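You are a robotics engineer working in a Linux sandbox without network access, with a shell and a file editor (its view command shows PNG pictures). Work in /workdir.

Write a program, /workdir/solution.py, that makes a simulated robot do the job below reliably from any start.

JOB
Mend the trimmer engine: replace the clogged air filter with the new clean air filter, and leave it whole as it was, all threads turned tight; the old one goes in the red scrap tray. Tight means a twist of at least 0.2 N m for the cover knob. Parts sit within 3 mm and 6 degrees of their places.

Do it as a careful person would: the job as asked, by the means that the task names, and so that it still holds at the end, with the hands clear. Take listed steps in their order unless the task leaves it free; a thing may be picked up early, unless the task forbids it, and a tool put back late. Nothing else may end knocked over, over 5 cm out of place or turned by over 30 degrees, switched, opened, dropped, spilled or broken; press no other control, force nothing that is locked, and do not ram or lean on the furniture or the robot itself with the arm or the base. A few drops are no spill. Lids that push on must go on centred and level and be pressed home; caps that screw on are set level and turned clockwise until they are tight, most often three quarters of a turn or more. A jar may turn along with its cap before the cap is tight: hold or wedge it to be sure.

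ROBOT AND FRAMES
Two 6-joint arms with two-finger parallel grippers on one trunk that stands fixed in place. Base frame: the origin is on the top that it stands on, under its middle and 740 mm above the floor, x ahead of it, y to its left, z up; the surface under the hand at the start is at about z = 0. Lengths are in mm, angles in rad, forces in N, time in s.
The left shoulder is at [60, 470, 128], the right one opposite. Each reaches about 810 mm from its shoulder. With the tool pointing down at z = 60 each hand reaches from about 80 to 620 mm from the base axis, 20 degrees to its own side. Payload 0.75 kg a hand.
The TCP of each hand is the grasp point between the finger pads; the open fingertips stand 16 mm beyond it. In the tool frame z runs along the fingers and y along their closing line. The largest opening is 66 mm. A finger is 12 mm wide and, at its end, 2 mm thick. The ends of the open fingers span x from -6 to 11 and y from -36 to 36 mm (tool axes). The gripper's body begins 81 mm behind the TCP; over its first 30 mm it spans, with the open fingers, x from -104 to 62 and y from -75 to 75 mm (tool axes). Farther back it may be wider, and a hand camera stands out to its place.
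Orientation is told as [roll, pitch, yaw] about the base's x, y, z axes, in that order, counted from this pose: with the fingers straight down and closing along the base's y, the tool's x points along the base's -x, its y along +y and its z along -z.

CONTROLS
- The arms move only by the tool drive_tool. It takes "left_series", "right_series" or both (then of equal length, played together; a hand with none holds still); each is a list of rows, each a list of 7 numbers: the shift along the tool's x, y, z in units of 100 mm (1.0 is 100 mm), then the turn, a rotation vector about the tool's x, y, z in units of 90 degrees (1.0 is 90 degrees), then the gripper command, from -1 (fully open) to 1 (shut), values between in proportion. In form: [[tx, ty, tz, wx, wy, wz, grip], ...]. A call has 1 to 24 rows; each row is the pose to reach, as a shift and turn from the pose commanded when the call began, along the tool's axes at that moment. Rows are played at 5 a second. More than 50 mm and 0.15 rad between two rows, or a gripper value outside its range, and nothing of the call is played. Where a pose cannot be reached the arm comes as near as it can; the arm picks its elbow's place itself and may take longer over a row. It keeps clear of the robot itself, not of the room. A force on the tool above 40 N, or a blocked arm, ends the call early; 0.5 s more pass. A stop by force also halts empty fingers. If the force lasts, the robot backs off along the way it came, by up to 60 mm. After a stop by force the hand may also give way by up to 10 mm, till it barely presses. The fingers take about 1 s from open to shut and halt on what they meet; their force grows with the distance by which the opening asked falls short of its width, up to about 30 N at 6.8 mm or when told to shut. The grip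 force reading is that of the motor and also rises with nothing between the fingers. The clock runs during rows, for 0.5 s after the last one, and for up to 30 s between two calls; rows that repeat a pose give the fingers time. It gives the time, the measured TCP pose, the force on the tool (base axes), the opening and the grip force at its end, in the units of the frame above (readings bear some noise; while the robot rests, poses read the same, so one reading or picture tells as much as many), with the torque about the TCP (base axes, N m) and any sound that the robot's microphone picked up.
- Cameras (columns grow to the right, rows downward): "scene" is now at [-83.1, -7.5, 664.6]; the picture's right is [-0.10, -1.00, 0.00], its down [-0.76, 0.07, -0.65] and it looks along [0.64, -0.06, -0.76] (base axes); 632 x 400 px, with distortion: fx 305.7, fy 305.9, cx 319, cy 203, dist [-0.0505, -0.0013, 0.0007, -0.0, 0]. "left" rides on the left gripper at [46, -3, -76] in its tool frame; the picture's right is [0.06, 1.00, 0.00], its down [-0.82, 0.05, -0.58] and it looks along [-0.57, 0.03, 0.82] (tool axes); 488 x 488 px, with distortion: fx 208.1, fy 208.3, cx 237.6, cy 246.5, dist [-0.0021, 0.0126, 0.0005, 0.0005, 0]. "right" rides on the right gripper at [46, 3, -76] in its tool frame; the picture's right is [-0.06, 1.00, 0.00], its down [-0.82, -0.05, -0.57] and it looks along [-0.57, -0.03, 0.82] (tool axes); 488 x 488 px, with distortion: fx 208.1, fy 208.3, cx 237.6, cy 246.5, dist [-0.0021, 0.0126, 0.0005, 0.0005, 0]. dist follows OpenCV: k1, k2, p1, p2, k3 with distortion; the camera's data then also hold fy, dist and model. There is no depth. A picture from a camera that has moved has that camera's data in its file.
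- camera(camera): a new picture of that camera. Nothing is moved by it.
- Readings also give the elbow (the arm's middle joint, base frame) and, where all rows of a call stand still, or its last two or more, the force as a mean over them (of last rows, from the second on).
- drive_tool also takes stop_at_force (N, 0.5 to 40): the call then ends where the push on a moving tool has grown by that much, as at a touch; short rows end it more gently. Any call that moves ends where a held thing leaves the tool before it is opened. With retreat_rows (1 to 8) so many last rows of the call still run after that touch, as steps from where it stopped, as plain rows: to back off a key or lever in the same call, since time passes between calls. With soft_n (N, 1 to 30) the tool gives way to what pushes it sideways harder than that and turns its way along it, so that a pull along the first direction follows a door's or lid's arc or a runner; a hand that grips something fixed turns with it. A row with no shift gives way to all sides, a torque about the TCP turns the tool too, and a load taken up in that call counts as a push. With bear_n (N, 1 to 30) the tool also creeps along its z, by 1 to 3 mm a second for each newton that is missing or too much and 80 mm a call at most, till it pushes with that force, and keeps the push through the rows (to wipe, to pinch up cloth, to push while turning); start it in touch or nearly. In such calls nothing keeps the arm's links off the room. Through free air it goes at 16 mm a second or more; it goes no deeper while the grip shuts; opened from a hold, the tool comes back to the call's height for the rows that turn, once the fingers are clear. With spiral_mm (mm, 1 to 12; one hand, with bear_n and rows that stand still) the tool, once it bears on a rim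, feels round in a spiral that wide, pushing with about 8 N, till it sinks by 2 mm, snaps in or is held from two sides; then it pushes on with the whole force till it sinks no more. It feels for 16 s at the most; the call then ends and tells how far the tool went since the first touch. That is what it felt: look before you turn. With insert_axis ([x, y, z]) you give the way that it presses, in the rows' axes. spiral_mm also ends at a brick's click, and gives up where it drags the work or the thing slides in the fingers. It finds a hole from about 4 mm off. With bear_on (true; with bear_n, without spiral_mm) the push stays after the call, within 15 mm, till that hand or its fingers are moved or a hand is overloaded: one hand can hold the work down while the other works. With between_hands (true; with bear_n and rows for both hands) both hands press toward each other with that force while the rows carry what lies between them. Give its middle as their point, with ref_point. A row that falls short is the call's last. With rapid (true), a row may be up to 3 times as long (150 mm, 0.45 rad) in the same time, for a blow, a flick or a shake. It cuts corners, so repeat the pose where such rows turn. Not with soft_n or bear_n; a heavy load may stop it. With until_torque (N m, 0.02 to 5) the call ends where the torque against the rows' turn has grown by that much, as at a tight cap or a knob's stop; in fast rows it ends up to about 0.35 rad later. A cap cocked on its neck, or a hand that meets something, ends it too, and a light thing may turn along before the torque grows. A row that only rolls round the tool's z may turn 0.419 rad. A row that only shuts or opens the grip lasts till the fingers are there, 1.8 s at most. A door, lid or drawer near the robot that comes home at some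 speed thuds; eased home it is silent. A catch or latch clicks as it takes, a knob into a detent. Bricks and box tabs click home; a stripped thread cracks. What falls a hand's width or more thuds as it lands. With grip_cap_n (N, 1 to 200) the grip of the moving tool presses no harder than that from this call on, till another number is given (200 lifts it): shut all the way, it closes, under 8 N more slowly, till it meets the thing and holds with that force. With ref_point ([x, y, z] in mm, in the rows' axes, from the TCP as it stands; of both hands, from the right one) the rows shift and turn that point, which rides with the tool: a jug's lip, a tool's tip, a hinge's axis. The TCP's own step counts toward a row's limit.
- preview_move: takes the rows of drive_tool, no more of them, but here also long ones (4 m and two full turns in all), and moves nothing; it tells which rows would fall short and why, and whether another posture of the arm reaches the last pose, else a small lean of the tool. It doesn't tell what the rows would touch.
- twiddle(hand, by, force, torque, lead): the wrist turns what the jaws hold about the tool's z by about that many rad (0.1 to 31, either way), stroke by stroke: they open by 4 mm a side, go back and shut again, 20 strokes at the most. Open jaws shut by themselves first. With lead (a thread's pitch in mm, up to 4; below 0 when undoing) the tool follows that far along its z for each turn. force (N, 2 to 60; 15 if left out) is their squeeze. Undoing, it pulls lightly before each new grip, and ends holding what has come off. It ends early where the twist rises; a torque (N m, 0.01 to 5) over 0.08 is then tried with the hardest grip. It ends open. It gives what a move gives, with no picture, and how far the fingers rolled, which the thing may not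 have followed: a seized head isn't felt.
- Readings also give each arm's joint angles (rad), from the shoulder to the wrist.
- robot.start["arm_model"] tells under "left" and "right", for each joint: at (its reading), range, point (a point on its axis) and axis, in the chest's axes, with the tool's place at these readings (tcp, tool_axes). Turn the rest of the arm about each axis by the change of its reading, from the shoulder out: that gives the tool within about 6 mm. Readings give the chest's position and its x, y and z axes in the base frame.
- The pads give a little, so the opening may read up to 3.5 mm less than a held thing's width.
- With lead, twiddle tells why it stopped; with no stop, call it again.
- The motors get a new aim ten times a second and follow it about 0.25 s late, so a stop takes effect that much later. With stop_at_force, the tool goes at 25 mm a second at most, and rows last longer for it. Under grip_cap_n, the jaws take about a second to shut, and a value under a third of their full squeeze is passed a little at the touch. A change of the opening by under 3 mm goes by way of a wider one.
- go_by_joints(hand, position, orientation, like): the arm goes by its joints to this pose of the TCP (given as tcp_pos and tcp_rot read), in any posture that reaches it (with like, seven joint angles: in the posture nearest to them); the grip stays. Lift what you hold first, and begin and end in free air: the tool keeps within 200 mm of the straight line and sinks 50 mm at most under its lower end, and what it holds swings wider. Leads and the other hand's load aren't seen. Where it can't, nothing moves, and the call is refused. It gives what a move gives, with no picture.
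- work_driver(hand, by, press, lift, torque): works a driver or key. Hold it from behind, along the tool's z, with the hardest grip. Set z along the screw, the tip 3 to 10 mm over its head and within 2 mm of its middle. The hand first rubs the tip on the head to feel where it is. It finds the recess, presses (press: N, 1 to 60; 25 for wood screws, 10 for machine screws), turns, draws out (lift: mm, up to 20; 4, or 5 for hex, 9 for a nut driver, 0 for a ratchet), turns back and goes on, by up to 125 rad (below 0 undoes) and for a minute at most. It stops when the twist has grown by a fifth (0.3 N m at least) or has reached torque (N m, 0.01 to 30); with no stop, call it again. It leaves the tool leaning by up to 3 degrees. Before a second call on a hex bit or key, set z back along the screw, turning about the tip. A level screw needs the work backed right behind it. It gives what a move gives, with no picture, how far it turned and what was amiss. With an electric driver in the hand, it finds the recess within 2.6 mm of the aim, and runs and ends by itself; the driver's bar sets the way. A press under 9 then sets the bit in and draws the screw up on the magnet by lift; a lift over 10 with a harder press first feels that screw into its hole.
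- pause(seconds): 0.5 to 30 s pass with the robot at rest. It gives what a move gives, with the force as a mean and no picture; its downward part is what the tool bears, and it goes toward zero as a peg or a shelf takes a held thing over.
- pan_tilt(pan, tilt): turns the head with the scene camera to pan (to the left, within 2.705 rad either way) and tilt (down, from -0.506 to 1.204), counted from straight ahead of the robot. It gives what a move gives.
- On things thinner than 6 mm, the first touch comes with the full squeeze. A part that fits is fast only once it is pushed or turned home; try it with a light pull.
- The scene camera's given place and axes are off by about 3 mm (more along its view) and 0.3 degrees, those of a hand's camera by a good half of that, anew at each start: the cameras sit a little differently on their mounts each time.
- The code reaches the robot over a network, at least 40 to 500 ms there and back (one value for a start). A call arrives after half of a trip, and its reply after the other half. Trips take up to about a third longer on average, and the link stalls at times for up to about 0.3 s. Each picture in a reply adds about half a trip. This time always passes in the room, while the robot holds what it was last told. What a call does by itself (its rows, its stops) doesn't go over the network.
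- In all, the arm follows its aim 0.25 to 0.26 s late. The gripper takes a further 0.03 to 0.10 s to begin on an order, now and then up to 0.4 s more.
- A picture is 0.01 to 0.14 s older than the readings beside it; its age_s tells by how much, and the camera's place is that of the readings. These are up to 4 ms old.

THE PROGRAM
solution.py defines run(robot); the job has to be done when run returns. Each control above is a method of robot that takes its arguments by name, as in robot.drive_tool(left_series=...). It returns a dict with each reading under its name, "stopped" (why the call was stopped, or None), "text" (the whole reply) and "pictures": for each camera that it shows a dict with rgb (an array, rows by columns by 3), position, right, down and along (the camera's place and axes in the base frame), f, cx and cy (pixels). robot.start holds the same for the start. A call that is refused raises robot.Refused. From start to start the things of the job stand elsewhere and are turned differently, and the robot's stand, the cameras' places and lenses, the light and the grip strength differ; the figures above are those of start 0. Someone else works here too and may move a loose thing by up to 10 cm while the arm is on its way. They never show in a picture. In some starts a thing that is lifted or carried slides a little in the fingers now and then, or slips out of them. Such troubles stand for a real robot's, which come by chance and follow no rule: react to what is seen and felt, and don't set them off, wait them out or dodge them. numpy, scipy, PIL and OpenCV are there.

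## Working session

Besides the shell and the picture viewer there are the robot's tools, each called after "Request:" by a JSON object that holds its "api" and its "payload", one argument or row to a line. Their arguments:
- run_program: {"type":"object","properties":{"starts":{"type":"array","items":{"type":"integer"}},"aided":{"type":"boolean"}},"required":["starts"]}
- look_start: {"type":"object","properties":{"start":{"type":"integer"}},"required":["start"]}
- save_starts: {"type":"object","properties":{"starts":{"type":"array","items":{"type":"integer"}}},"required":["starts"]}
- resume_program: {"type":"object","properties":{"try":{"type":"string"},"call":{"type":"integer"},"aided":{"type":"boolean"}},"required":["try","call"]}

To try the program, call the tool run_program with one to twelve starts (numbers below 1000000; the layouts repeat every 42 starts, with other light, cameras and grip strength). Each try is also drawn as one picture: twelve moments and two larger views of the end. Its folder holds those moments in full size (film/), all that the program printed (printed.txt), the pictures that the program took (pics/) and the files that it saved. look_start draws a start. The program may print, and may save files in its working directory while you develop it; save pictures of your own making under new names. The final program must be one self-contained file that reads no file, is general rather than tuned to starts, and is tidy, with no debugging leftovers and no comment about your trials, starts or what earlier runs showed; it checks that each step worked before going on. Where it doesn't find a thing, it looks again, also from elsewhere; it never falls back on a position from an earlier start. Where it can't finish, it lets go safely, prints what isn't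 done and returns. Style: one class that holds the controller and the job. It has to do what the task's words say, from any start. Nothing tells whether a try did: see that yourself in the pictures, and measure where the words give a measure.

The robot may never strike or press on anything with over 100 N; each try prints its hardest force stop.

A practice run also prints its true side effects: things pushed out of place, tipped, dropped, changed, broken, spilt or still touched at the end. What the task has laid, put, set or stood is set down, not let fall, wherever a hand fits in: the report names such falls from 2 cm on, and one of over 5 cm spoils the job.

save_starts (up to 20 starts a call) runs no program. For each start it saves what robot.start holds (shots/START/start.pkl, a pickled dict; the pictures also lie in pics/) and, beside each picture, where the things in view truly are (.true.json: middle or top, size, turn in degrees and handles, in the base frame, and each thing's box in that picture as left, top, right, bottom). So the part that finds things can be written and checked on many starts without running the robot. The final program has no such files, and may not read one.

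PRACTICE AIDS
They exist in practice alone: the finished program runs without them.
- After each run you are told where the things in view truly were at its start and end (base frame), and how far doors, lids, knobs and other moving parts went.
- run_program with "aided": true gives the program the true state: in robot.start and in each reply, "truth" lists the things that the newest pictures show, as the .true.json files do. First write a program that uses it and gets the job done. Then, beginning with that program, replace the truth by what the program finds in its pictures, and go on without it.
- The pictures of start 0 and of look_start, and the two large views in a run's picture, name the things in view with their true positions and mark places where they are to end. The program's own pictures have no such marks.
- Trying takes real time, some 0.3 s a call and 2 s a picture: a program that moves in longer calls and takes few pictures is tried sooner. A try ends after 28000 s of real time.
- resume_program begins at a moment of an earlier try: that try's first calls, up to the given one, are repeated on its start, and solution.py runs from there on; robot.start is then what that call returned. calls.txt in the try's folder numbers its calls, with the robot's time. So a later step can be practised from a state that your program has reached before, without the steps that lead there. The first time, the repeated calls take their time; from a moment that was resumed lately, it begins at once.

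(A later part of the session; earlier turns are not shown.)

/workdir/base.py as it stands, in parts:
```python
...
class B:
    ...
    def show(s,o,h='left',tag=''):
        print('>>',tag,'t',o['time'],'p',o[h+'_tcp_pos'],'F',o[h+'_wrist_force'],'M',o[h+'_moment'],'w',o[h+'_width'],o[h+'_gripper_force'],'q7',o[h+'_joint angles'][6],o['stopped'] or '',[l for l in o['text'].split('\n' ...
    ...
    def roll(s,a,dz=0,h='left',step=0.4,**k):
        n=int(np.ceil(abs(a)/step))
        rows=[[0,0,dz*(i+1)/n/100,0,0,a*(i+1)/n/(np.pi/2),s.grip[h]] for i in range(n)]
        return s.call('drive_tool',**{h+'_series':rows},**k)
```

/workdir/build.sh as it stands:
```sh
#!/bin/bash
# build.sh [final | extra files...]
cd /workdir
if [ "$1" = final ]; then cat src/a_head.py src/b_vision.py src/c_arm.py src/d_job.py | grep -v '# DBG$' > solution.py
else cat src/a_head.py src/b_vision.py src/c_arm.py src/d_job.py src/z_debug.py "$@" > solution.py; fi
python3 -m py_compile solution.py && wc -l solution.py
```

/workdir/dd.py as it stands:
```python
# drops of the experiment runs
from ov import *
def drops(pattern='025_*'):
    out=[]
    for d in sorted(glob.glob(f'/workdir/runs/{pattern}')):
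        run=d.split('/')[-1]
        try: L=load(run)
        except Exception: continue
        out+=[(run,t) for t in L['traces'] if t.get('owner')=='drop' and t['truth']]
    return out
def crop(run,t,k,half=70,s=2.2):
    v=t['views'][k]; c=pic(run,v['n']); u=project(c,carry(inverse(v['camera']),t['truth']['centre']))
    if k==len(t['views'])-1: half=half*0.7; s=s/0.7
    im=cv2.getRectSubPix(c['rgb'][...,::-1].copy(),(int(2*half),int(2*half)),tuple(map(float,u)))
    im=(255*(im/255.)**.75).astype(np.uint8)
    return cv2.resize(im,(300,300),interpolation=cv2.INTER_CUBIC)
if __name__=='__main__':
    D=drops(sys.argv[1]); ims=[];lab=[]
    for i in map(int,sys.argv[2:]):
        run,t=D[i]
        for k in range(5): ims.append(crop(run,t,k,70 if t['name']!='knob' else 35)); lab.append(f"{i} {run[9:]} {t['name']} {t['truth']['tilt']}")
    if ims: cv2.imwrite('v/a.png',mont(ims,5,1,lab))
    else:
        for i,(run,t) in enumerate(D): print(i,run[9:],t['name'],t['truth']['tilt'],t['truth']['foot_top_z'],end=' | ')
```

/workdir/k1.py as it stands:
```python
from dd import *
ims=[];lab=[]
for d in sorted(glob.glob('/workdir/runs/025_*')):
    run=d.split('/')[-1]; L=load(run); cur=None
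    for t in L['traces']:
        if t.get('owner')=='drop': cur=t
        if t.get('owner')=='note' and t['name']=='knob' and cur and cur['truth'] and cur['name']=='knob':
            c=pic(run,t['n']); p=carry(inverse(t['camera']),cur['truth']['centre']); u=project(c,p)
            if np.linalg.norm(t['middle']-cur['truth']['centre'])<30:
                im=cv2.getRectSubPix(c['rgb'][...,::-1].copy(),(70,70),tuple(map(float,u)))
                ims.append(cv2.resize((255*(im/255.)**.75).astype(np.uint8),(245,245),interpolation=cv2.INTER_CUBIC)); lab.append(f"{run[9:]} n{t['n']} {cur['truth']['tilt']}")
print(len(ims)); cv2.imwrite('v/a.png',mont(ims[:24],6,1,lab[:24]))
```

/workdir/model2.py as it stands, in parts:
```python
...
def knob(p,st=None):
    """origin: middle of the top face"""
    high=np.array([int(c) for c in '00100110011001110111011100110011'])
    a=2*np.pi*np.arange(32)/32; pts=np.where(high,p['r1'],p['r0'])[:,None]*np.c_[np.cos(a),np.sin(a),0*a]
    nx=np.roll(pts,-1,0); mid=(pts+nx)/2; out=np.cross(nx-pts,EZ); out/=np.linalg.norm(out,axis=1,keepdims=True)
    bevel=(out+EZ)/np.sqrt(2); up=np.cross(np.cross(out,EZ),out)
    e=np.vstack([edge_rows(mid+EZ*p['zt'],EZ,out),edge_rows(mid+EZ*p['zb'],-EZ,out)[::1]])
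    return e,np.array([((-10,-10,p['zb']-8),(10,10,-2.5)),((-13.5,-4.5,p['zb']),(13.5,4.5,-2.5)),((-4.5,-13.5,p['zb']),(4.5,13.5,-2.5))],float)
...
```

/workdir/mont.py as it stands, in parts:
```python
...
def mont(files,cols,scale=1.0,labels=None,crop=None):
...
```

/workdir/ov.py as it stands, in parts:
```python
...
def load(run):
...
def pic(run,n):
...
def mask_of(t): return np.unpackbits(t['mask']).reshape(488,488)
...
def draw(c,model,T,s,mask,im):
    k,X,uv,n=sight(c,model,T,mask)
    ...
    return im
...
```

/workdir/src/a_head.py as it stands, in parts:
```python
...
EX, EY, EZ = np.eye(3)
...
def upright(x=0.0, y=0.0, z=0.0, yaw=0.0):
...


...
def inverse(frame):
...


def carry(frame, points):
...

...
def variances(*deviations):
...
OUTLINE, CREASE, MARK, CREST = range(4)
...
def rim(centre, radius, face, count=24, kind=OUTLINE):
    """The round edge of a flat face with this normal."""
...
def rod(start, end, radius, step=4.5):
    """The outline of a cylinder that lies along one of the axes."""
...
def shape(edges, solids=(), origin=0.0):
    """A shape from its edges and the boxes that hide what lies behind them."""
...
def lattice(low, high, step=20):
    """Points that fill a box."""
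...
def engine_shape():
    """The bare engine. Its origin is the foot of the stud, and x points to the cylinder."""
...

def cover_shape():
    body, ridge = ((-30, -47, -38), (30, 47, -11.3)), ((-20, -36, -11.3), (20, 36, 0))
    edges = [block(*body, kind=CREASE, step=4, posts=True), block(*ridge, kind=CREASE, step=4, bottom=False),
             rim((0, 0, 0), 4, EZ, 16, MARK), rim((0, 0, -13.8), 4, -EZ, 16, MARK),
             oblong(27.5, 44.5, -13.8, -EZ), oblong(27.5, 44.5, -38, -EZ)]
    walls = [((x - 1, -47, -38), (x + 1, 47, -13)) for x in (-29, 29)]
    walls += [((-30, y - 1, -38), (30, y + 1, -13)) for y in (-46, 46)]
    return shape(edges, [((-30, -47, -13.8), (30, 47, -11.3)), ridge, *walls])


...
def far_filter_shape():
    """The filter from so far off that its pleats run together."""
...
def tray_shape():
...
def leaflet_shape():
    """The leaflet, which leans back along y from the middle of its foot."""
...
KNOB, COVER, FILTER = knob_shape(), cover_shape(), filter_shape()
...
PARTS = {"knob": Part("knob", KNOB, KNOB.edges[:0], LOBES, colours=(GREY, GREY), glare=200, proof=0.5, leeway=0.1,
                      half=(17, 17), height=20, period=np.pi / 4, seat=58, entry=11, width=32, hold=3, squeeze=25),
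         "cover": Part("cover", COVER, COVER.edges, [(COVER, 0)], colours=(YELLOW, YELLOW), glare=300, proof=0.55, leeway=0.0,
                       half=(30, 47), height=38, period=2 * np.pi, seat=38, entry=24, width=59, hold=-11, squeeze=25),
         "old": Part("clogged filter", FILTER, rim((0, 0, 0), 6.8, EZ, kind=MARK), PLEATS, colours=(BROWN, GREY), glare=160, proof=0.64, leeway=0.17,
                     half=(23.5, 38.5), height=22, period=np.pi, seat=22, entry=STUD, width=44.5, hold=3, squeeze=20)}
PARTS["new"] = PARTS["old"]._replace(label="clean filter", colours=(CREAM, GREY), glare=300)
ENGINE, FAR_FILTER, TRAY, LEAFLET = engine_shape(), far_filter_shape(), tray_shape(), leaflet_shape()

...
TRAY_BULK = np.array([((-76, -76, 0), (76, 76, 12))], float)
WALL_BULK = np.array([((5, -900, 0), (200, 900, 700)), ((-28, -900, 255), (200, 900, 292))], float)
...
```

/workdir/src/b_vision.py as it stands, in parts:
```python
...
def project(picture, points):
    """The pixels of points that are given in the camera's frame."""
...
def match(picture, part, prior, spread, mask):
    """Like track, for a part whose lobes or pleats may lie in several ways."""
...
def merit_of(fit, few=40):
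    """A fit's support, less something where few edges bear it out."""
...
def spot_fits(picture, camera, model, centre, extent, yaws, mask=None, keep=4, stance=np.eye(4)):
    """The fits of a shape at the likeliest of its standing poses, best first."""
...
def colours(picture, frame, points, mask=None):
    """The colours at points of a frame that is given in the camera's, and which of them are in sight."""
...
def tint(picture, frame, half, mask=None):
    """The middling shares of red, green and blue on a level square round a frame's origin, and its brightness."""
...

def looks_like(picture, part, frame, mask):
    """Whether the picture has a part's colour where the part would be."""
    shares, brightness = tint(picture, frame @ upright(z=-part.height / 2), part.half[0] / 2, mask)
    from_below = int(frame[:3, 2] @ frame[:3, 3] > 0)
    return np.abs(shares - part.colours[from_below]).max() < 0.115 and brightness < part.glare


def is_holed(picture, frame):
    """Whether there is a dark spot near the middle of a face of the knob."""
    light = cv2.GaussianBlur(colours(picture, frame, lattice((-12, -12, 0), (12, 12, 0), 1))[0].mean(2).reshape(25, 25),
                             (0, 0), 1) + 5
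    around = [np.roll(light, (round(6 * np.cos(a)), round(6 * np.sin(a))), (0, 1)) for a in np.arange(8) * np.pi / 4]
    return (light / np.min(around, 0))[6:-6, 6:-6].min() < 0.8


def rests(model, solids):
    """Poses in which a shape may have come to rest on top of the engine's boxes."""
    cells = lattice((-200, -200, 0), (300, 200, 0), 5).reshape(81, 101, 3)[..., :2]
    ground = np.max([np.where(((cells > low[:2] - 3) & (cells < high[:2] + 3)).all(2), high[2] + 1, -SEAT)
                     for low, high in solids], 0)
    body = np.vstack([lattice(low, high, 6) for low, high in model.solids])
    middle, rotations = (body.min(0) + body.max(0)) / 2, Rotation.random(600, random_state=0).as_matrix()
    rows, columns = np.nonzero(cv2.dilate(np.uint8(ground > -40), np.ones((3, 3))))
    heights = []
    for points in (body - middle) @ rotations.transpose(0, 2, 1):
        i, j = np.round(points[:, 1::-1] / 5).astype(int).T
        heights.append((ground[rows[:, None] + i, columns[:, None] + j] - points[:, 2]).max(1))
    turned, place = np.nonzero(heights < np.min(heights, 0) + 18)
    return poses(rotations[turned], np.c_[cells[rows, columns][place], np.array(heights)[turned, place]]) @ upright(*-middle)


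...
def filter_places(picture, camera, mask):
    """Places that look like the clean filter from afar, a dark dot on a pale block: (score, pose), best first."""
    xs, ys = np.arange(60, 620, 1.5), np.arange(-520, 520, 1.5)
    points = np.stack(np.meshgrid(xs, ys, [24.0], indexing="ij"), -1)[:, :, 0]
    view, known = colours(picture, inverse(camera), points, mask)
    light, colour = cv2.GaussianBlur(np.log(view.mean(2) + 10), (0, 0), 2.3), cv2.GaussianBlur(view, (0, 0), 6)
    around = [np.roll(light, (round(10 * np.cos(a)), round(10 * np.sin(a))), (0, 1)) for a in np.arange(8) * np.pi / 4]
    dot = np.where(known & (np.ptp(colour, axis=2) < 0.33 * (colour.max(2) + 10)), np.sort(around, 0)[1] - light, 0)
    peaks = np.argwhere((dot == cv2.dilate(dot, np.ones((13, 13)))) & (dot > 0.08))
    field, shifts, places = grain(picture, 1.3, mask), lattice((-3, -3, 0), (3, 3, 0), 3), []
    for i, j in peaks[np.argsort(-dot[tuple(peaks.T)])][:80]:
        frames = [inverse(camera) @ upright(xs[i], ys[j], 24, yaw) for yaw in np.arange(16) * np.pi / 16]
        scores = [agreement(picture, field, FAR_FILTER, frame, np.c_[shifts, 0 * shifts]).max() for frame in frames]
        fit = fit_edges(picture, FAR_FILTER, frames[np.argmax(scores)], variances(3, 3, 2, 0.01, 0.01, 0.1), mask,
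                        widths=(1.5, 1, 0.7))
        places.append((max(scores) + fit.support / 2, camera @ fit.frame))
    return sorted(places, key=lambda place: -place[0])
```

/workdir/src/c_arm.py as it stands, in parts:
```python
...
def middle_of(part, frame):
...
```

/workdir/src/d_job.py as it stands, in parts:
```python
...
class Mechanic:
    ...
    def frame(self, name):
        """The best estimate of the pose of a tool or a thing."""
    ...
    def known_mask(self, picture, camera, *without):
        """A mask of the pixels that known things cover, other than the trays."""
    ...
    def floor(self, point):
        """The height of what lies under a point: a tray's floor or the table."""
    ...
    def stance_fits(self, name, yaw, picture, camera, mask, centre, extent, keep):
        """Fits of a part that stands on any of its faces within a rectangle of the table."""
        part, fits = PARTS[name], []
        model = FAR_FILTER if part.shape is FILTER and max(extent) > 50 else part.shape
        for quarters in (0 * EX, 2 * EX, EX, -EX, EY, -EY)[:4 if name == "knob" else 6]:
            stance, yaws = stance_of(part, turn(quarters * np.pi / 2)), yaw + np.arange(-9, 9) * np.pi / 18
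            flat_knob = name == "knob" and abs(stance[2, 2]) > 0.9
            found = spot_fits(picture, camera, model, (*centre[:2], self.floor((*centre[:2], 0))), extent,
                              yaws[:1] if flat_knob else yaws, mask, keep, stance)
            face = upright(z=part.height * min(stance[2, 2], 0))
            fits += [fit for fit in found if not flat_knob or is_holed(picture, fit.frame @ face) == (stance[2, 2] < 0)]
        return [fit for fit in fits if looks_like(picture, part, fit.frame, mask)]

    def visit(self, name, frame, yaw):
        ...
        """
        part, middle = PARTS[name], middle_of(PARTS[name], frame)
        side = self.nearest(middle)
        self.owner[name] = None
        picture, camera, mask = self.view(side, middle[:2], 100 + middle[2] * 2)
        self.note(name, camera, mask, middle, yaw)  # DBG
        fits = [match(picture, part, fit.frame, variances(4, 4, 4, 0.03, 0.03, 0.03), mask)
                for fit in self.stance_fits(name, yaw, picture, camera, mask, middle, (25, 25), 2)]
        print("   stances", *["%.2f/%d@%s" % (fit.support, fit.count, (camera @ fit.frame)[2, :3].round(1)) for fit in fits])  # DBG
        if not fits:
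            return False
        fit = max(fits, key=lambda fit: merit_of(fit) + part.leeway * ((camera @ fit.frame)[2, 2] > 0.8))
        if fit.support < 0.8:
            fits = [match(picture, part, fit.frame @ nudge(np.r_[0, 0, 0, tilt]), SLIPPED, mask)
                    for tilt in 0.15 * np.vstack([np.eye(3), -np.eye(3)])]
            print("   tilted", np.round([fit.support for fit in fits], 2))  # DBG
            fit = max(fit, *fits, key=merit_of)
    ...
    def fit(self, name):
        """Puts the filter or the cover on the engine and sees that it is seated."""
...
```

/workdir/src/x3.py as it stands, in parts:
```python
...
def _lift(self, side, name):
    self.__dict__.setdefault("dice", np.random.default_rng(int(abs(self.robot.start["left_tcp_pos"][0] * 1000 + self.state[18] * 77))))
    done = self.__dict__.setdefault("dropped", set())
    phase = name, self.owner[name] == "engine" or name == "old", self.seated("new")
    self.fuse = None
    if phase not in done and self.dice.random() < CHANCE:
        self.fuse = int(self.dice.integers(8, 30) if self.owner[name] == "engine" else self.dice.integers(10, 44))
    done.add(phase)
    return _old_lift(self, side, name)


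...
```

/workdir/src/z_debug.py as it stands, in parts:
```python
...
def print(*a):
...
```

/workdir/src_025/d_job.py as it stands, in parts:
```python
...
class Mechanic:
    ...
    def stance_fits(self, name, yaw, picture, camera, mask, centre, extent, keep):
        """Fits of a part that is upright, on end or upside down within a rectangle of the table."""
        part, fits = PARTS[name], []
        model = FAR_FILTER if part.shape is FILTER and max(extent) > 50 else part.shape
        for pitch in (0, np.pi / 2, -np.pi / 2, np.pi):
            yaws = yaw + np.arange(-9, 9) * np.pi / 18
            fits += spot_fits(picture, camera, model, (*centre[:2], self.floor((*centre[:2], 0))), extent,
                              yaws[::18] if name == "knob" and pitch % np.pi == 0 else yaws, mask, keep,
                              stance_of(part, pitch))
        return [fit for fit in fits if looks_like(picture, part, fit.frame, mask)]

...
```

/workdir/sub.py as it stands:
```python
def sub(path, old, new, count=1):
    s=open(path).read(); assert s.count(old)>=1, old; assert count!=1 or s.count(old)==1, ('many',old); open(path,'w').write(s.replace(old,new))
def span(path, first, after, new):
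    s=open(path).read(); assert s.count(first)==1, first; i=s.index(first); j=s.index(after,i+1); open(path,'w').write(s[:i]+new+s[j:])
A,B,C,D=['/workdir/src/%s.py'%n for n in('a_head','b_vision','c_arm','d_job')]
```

```bash
cd /workdir && python3 - <<'EOF'
from sub import *
span(B,'def is_holed','def rests','''def is_holed(picture, frame):
    """Whether there is a dark spot near the middle of a face of the knob."""
    face = colours(picture, frame, lattice((-12, -12, 0), (12, 12, 0), 1))[0]
    light = cv2.GaussianBlur(face.mean(1).reshape(25, 25), (0, 0), 1) + 5
    return (light / np.min(ring_round(light, 6), 0))[6:-6, 6:-6].min() < 0.8


''')
sub(B,'''def is_holed''','''def ring_round(image, radius):
    """For each pixel, the values at eight places round it."""
    return [np.roll(image, (round(radius * np.cos(angle)), round(radius * np.sin(angle))), (0, 1))
            for angle in np.arange(8) * np.pi / 4]


def is_holed''')
sub(B,'''    around = [np.roll(light, (round(10 * np.cos(a)), round(10 * np.sin(a))), (0, 1)) for a in np.arange(8) * np.pi / 4]
    dot = np.where(known & (np.ptp(colour, axis=2) < 0.33 * (colour.max(2) + 10)), np.sort(around, 0)[1] - light, 0)
''','''    pale = known & (np.ptp(colour, axis=2) < 0.33 * (colour.max(2) + 10))
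    dot = np.where(pale, np.sort(ring_round(light, 10), 0)[1] - light, 0)
''')
EOF
cat > k2.py <<'EOF'
# offline: knob stance_fits on logged close views and far views
from dd import *
import time
exec(open('/workdir/src/d_job.py').read())
class M(Mechanic):
    def __init__(s,obst): s._o=obst
    def obstacles(s,*a): return s._o
def hole(picture, frame):
    face = colours(picture, frame, lattice((-12, -12, 0), (12, 12, 0), 1))[0]
    light = cv2.GaussianBlur(face.mean(1).reshape(25, 25), (0, 0), 1) + 5
    return (light / np.min(ring_round(light, 6), 0))[6:-6, 6:-6].min()
part=PARTS['knob']
for d in sorted(glob.glob('/workdir/runs/025_*')):
    run=d.split('/')[-1]; L=load(run); cur=None
    for t in L['traces']:
        if t.get('owner')=='drop': cur=t
        if t.get('owner')=='note' and t['name']=='knob' and cur and cur['truth'] and cur['name']=='knob' and np.linalg.norm(t['middle']-cur['truth']['centre'])<30:
            c=pic(run,t['n']); m=M([(f,TRAY_BULK if len(b)==1 and b[0,1,2]==12 else b) for f,b in cur['obstacles']]); mask=mask_of(t); t0=time.time()
            fits=m.stance_fits('knob',0,c,t['camera'],mask,t['middle'],(25,25),2)
            fits=[match(c,part,f.frame,variances(4,4,4,.03,.03,.03),mask) for f in fits]
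            print(run[9:],t['n'],cur['truth']['tilt'],*["%.2f/%d@%.0f h%.2f"%(f.support,f.count,np.degrees(np.arccos((t['camera']@f.frame)[2,2].clip(-1,1))),hole(c,f.frame@upright(z=-20*((t['camera']@f.frame)[2,2]<0)))) for f in sorted(fits,key=lambda f:-merit_of(f))[:3]],'t%.0f'%(time.time()-t0))
EOF
python3 k2.py 2>&1 | tail -40
```

```text
105 91 0 0.74/62@0 h0.98 0.66/73@89 h1.03 0.63/69@89 h1.00 t3
107 86 0 0.87/64@0 h1.00 0.69/80@90 h0.98 0.70/67@90 h0.93 t2
108 94 0 0.79/62@1 h0.99 0.65/81@91 h0.79 0.67/62@89 h1.04 t2
110 85 0 0.83/64@0 h1.01 0.82/64@0 h1.01 0.68/74@89 h1.01 t3
113 96 0 0.79/63@0 h1.00 0.67/70@90 h1.00 0.63/72@89 h1.02 t2
114 92 0 0.66/64@0 h1.01 0.46/70@91 h1.10 0.38/73@89 h1.06 t3
114 358 180 0.50/106@179 h0.99 0.50/58@90 h1.03 0.42/56@90 h1.03 t3
116 91 180 0.78/108@179 h0.29 0.60/77@89 h0.96 0.60/75@91 h0.57 t2
118 86 0 0.75/64@1 h1.00 0.46/77@92 h1.09 0.42/71@91 h1.00 t2
121 87 90 0.68/63@1 h0.95 0.51/77@91 h1.07 0.52/66@90 h1.00 t3
122 83 0 0.77/61@0 h1.07 0.65/72@90 h1.06 0.59/73@90 h1.07 t2
125 86 90 0.65/70@90 h0.91 0.68/58@90 h0.96 0.56/73@89 h1.10 t2
126 91 180 0.85/105@179 h0.21 0.63/87@90 h0.72 0.63/84@91 h0.85 t3
```

```bash
cd /workdir && rm -f v/a.png && python3 k1.py
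```

```text
13
```

View /workdir/v/a.png

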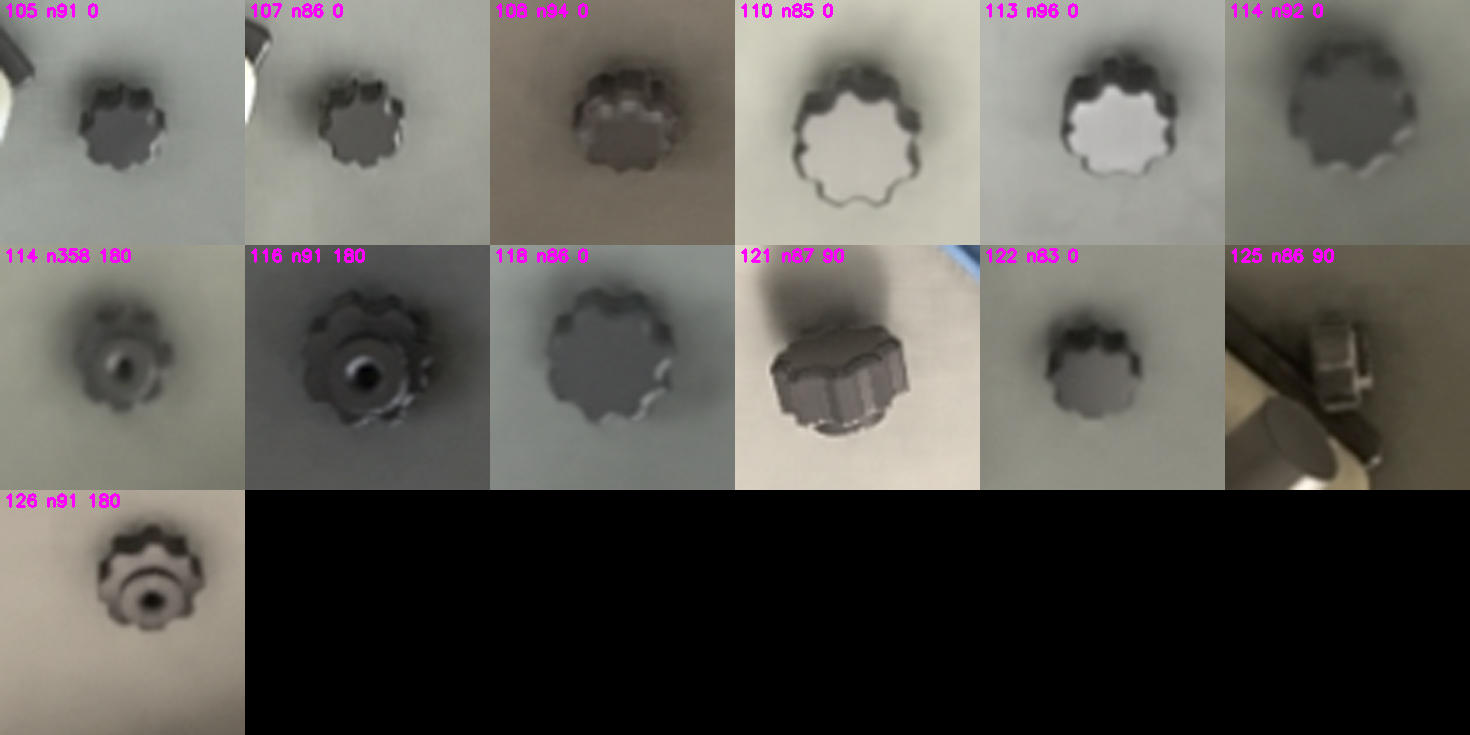

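```bash
cd /workdir && rm -f v/a.png && cat > k3.py <<'EOF'
from dd import *
exec(open('/workdir/src/d_job.py').read())
class M(Mechanic):
    def __init__(s,obst): s._o=obst
    def obstacles(s,*a): return s._o
part=PARTS['knob']; ims=[];lab=[]
for run,n in (('025_start121',87),('025_start114',358),('025_start125',86)):
    L=load(run)
    for t in L['traces']:
        if t.get('owner')=='drop': cur=t
        if t.get('owner')=='note' and t['n']==n:
            c=pic(run,n); m=M([(f,TRAY_BULK if len(b)==1 and b[0,1,2]==12 else b) for f,b in cur['obstacles']]); mask=mask_of(t)
            fits=m.stance_fits('knob',0,c,t['camera'],mask,t['middle'],(25,25),2)
            fits=sorted([match(c,part,f.frame,variances(4,4,4,.03,.03,.03),mask) for f in fits],key=lambda f:-merit_of(f))
            u=project(c,carry(inverse(t['camera']),cur['truth']['centre'])); s=5
            for f in fits[:5]:
                im=draw(c,part.shape,f.frame,s,mask,cv2.resize((255*(c['rgb'][...,::-1]/255.)**.7).astype(np.uint8),None,fx=s,fy=s,interpolation=cv2.INTER_CUBIC))
                ims.append(cv2.getRectSubPix(im,(290,290),tuple(map(float,s*u)))); W=t['camera']@f.frame
                lab.append("%.2f/%d %s z%.0f"%(f.support,f.count,W[:3,2].round(1),middle_of(part,W)[2]))
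cv2.imwrite('v/a.png',mont(ims,5,1,lab))
EOF
python3 k3.py
```

```text
(no output)
```

View /workdir/v/a.png

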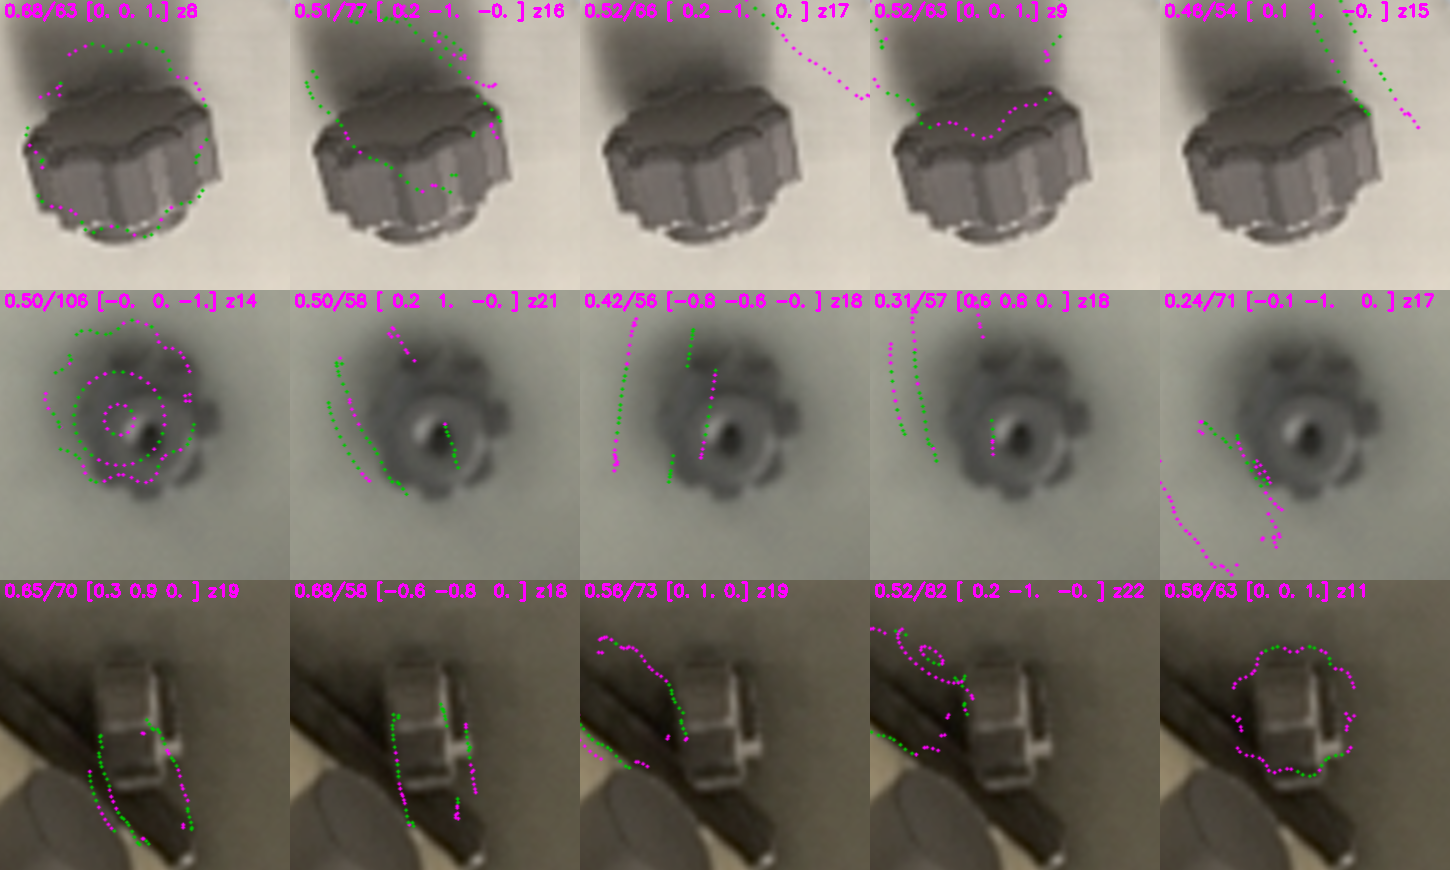

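```bash
cd /workdir && grep -H "left the fingers" runs/0[12]*/printed.txt | sed 's/printed.txt:Trouble when trying to//; s/runs\///' | cut -c1-130; ls -d runs/0[12]* | cut -c6-8 | uniq -c | tr '\n' ' '
```

```text
016_start6/printed.txt:Trouble at 'fit the cover': the cover has left the fingers
016_start6/printed.txt:Trouble at 'fit the cover': the cover has left the fingers
019_start36/ fit the cover: the cover has left the fingers
019_start36/ fit the cover: the cover has left the fingers
019_start6/ fit the clean filter: the clean filter has left the fingers
020_start36/ fit the clean filter: the clean filter has left the fingers
024_start103/ put the clogged filter in the red tray: the clogged filter has left the fingers
024_start95/ put the clogged filter in the red tray: the clogged filter has left the fingers
025_start121/ put the clogged filter in the red tray: the clogged filter has left the fingers
026_start201/ put the clogged filter in the red tray: the clogged filter has left the fingers
027_start140/ put the clogged filter in the red tray: the clogged filter has left the fingers
027_start140/ fit the clean filter: the clean filter has left the fingers
      1 010       1 011       4 012       1 013       2 014       1 015       1 016       1 017       3 018      12 019      12 020       1 021       1 022       1 023      12 024      12 025      12 026      12 027 
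```

```bash
cd /workdir && python3 - <<'EOF'
from sub import *
sub(A,'''def cover_shape():''','''def far_knob_shape():
    """The knob without its lobes, whose turn is unknown at first."""
    return shape([rim((0, 0, -1), 16, EZ, 24, CREASE), rim((0, 0, -13.8), 16, -EZ, 24, CREASE),
                  rod((0, 0, -13.8), (0, 0, -1), 16, 3), rim((0, 0, -20), 10, -EZ, 16, CREASE),
                  rim((0, 0, -20), 3.3, -EZ, 8, MARK)],
                 [((-7, -7, -20), (7, 7, 0)), ((-11, -11, -13.5), (11, 11, -1.3))])


def cover_shape():''')
sub(A,"ENGINE, FAR_FILTER, TRAY, LEAFLET = engine_shape(), far_filter_shape(), tray_shape(), leaflet_shape()","ENGINE, TRAY, LEAFLET = engine_shape(), tray_shape(), leaflet_shape()\nFAR_KNOB, FAR_FILTER = far_knob_shape(), far_filter_shape()")
sub(D,'''        model = FAR_FILTER if part.shape is FILTER and max(extent) > 50 else part.shape
''','''        model = FAR_KNOB if name == "knob" else FAR_FILTER if part.shape is FILTER and max(extent) > 50 else part.shape
''')
EOF
python3 k2.py; rm -f v/a.png; python3 k3.py
```

```text
105 91 0 0.79/62@0 h0.98 0.65/69@89 h1.06 0.61/80@91 h0.89 t2
107 86 0 0.84/64@0 h1.00 0.62/78@90 h1.00 0.64/69@89 h0.97 t2
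108 94 0 0.81/62@1 h1.00 0.64/87@90 h0.99 0.71/62@89 h0.88 t2
110 85 0 0.83/64@0 h1.01 0.66/80@90 h0.91 0.64/69@90 h0.91 t2
113 96 0 0.75/62@0 h1.00 0.59/82@90 h0.99 0.61/73@89 h1.02 t2
114 92 0 0.66/64@1 h1.01 0.47/81@90 h0.96 0.45/81@89 h1.00 t2
114 358 180 0.62/108@179 h0.46 0.67/64@0 h0.46 0.54/77@91 h1.11 t2
116 91 180 0.79/108@179 h0.29 0.66/71@88 h0.83 0.62/64@90 h0.61 t3
118 86 0 0.74/64@0 h0.99 0.56/73@87 h1.00 0.54/72@90 h0.92 t3
121 87 90 0.85/71@90 h1.05 0.71/80@90 h0.96 0.65/64@0 h0.89 t4
122 83 0 0.78/61@0 h1.07 0.62/68@88 h0.82 0.54/81@91 h0.89 t2
125 86 90 0.74/57@90 h0.92 0.73/57@90 h0.94 0.57/65@91 h0.98 t2
126 91 180 0.88/104@179 h0.20 0.73/64@88 h0.88 0.72/66@88 h0.90 t3
```

View /workdir/v/a.png

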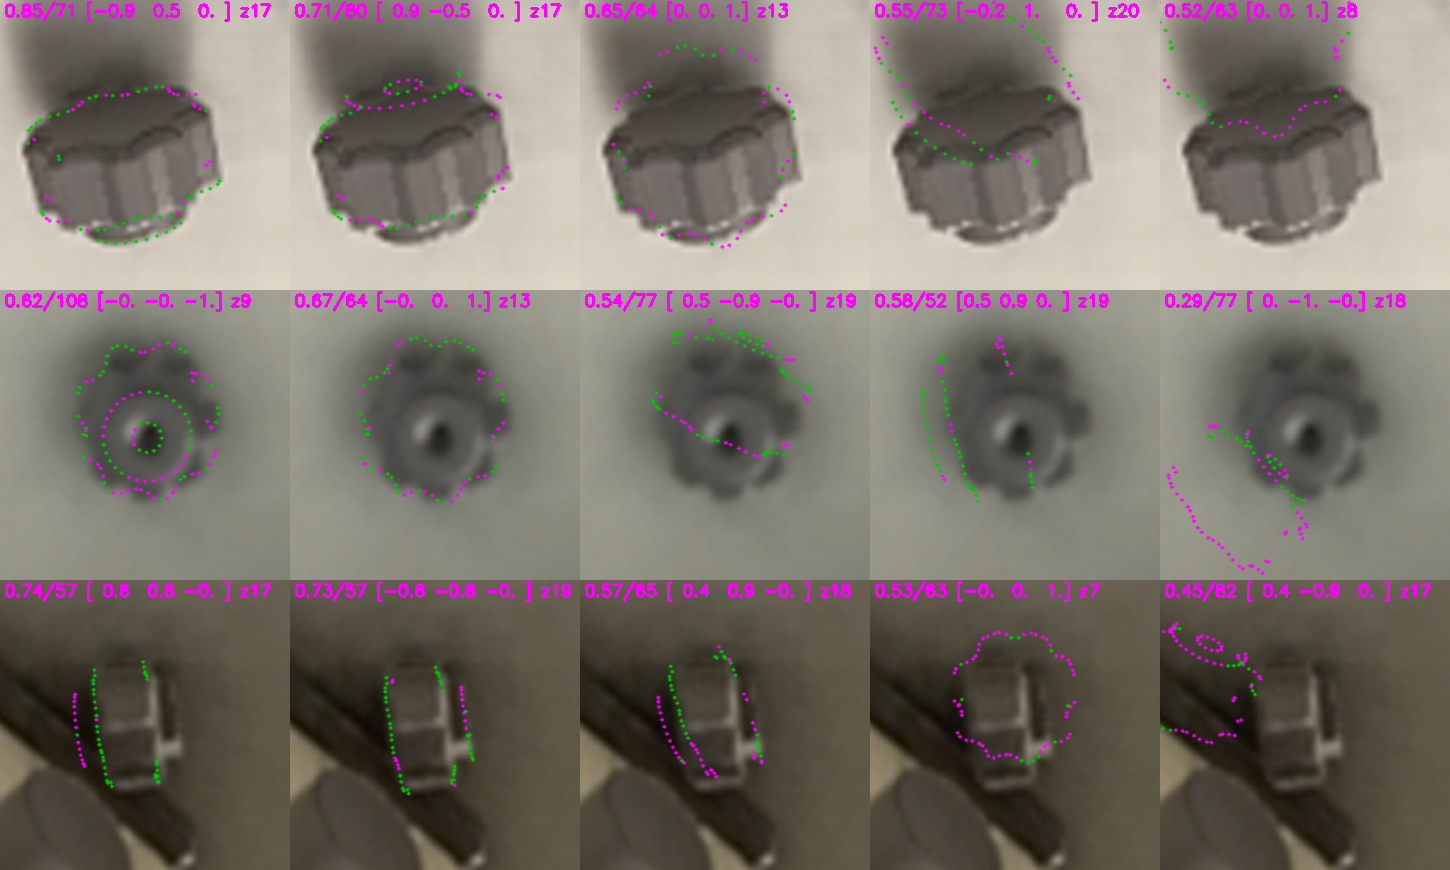

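```bash
cd /workdir && python3 - <<'EOF'
from sub import *
span(B,'def looks_like','def ring_round','')
sub(B,'def rests(','''def looks_like(picture, part, frame, mask):
    """Whether the picture has a part's colour where the part would be, and the knob's hole where that would show."""
    shares, brightness = tint(picture, frame @ upright(z=-part.height / 2), part.half[0] / 2, mask)
    facing = frame[:3, 2] @ frame[:3, 3] / np.linalg.norm(frame[:3, 3])
    from_below = int(facing > 0)
    if part.shape is KNOB and abs(facing) > 0.6:
        if is_holed(picture, frame @ upright(z=-part.height * from_below)) != from_below:
            return False
    return np.abs(shares - part.colours[from_below]).max() < 0.115 and brightness < part.glare


def rests(''')
sub(D,'''            flat_knob = name == "knob" and abs(stance[2, 2]) > 0.9
            found = spot_fits(picture, camera, model, (*centre[:2], self.floor((*centre[:2], 0))), extent,
                              yaws[:1] if flat_knob else yaws, mask, keep, stance)
            face = upright(z=part.height * min(stance[2, 2], 0))
            fits += [fit for fit in found if not flat_knob or is_holed(picture, fit.frame @ face) == (stance[2, 2] < 0)]
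''','''            fits += spot_fits(picture, camera, model, (*centre[:2], self.floor((*centre[:2], 0))), extent,
                              yaws[:1] if name == "knob" and abs(stance[2, 2]) > 0.9 else yaws, mask, keep, stance)
''')
sub(D,'''        print("   stances"''','''        fits = [fit for fit in fits if looks_like(picture, part, fit.frame, mask)]
        print("   stances"''')
EOF
cat > k4.py <<'EOF'
from ov import *
def hole(picture, frame):
    face = colours(picture, frame, lattice((-12, -12, 0), (12, 12, 0), 1))[0]
    light = cv2.GaussianBlur(face.mean(1).reshape(25, 25), (0, 0), 1) + 5
    return (light / np.min(ring_round(light, 6), 0))[6:-6, 6:-6].min()
hs=[]
for d in sorted(glob.glob('/workdir/runs/02[04]_*')):
    run=d.split('/')[-1]; L=load(run)
    for t in L['traces']:
        if t.get('name')=='knob' and t.get('owner')=='table' and t['fit'][1]>0.5:
            hs.append((round(float(hole(pic(run,t['n']),t['fit'][0])),2),run,t['n']))
print(len(hs),sorted(hs)[:8])
EOF
python3 k4.py
cat > k5.py <<'EOF'
# far views of dropped parts: rank of the true place
from dd import *
import time
exec(open('/workdir/src/d_job.py').read())
class M(Mechanic):
    def __init__(s,obst): s._o=obst
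    def obstacles(s,*a): return s._o
for run,t in drops('025_*'):
    if t['name']!='knob': continue
    m=M([(f,TRAY_BULK if len(b)==1 and b[0,1,2]==12 else WALL_BULK if len(b)==2 else b) for f,b in t['obstacles']]); out=[]
    for k in (0,4):
        v=t['views'][k]; c=pic(run,v['n']); mask=0 if v['mask'] is False else np.unpackbits(v['mask']).reshape(488,488); t0=time.time()
        mask=mask|m.known_mask(c,v['camera']); mid=t['last'][:2,3]
        fits=m.stance_fits('knob',0,c,v['camera'],mask,*((mid,(130,130)) if k==0 else ((330,0),(290,440))),5)
        P=sorted([(merit_of(f,8)-np.linalg.norm((v['camera']@f.frame-t['last'])[:2,3])/2000,np.linalg.norm(middle_of(PARTS['knob'],v['camera']@f.frame)[:2]-t['truth']['centre'][:2])) for f in fits],reverse=True)
        out.append(' '.join('%.2f%s'%(s,'*' if d<25 else '') for s,d in P[:4])+' t%.0f'%(time.time()-t0))
    print(run[9:],t['truth']['tilt'],'d%.0f'%np.abs(mid-t['truth']['centre'][:2]).max(),' | '.join(out))
EOF
python3 k5.py
```

```text
114 [(0.94, '024_start102', 222), (0.94, '024_start103', 76), (0.95, '024_start102', 224), (0.96, '020_start14', 221), (0.97, '024_start102', 220), (0.97, '024_start91', 79), (0.98, '020_start12', 181), (0.98, '020_start14', 82)]
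105 0 d27 0.56* 0.41* 0.38 0.36 t1 | 0.44 0.40 0.39 0.35 t1
107 0 d10 0.57* 0.55* 0.48* 0.40* t1 | 0.45 0.39 0.38 0.38 t1
108 0 d126 0.52* 0.47* 0.45* 0.40 t1 | 0.67* 0.59* 0.58* 0.29 t1
110 0 d24 0.56* 0.44* 0.28 0.27 t1 | 0.72* 0.71* 0.31 0.17 t1
113 0 d8 0.58* 0.25 0.21 0.18 t1 | 0.72* 0.72* 0.68* 0.25 t1
114 0 d2 0.48* 0.30 0.28 0.27 t1 | 0.67* 0.67* 0.45 0.38 t1
114 180 d73 0.56* 0.56* 0.43* 0.26 t1 | 0.37 0.28 0.27 0.23 t1
116 180 d114 0.56* 0.29 0.21 0.20 t1 | 0.57* 0.40 0.35 0.28 t1
118 0 d2 0.53* 0.39* 0.22 0.18 t1 | 0.72* 0.65* 0.40 0.39 t1
121 90 d96 0.40* 0.39* 0.38 0.37 t1 | 0.51 0.45 0.42* 0.22 t1
122 0 d29 0.57* 0.39 0.38 0.23 t1 | 0.46 0.46 0.43 0.35 t1
125 90 d38 0.53* 0.47* 0.40* 0.33* t1 | 0.50 0.49 0.39 0.32 t1
126 180 d224 0.30 0.26 0.24 0.16 t1 | 0.66* 0.59* 0.55* 0.55* t1
```

```bash
cd /workdir && sed -i 's/self.dice.random() < CHANCE/self.dice.random() < (0.3 if name == "knob" else CHANCE)/' src/x3.py && ./build.sh src/x3.py && python3 -m pyflakes solution.py 2>/dev/null | head
```

```text
2130 solution.py
```

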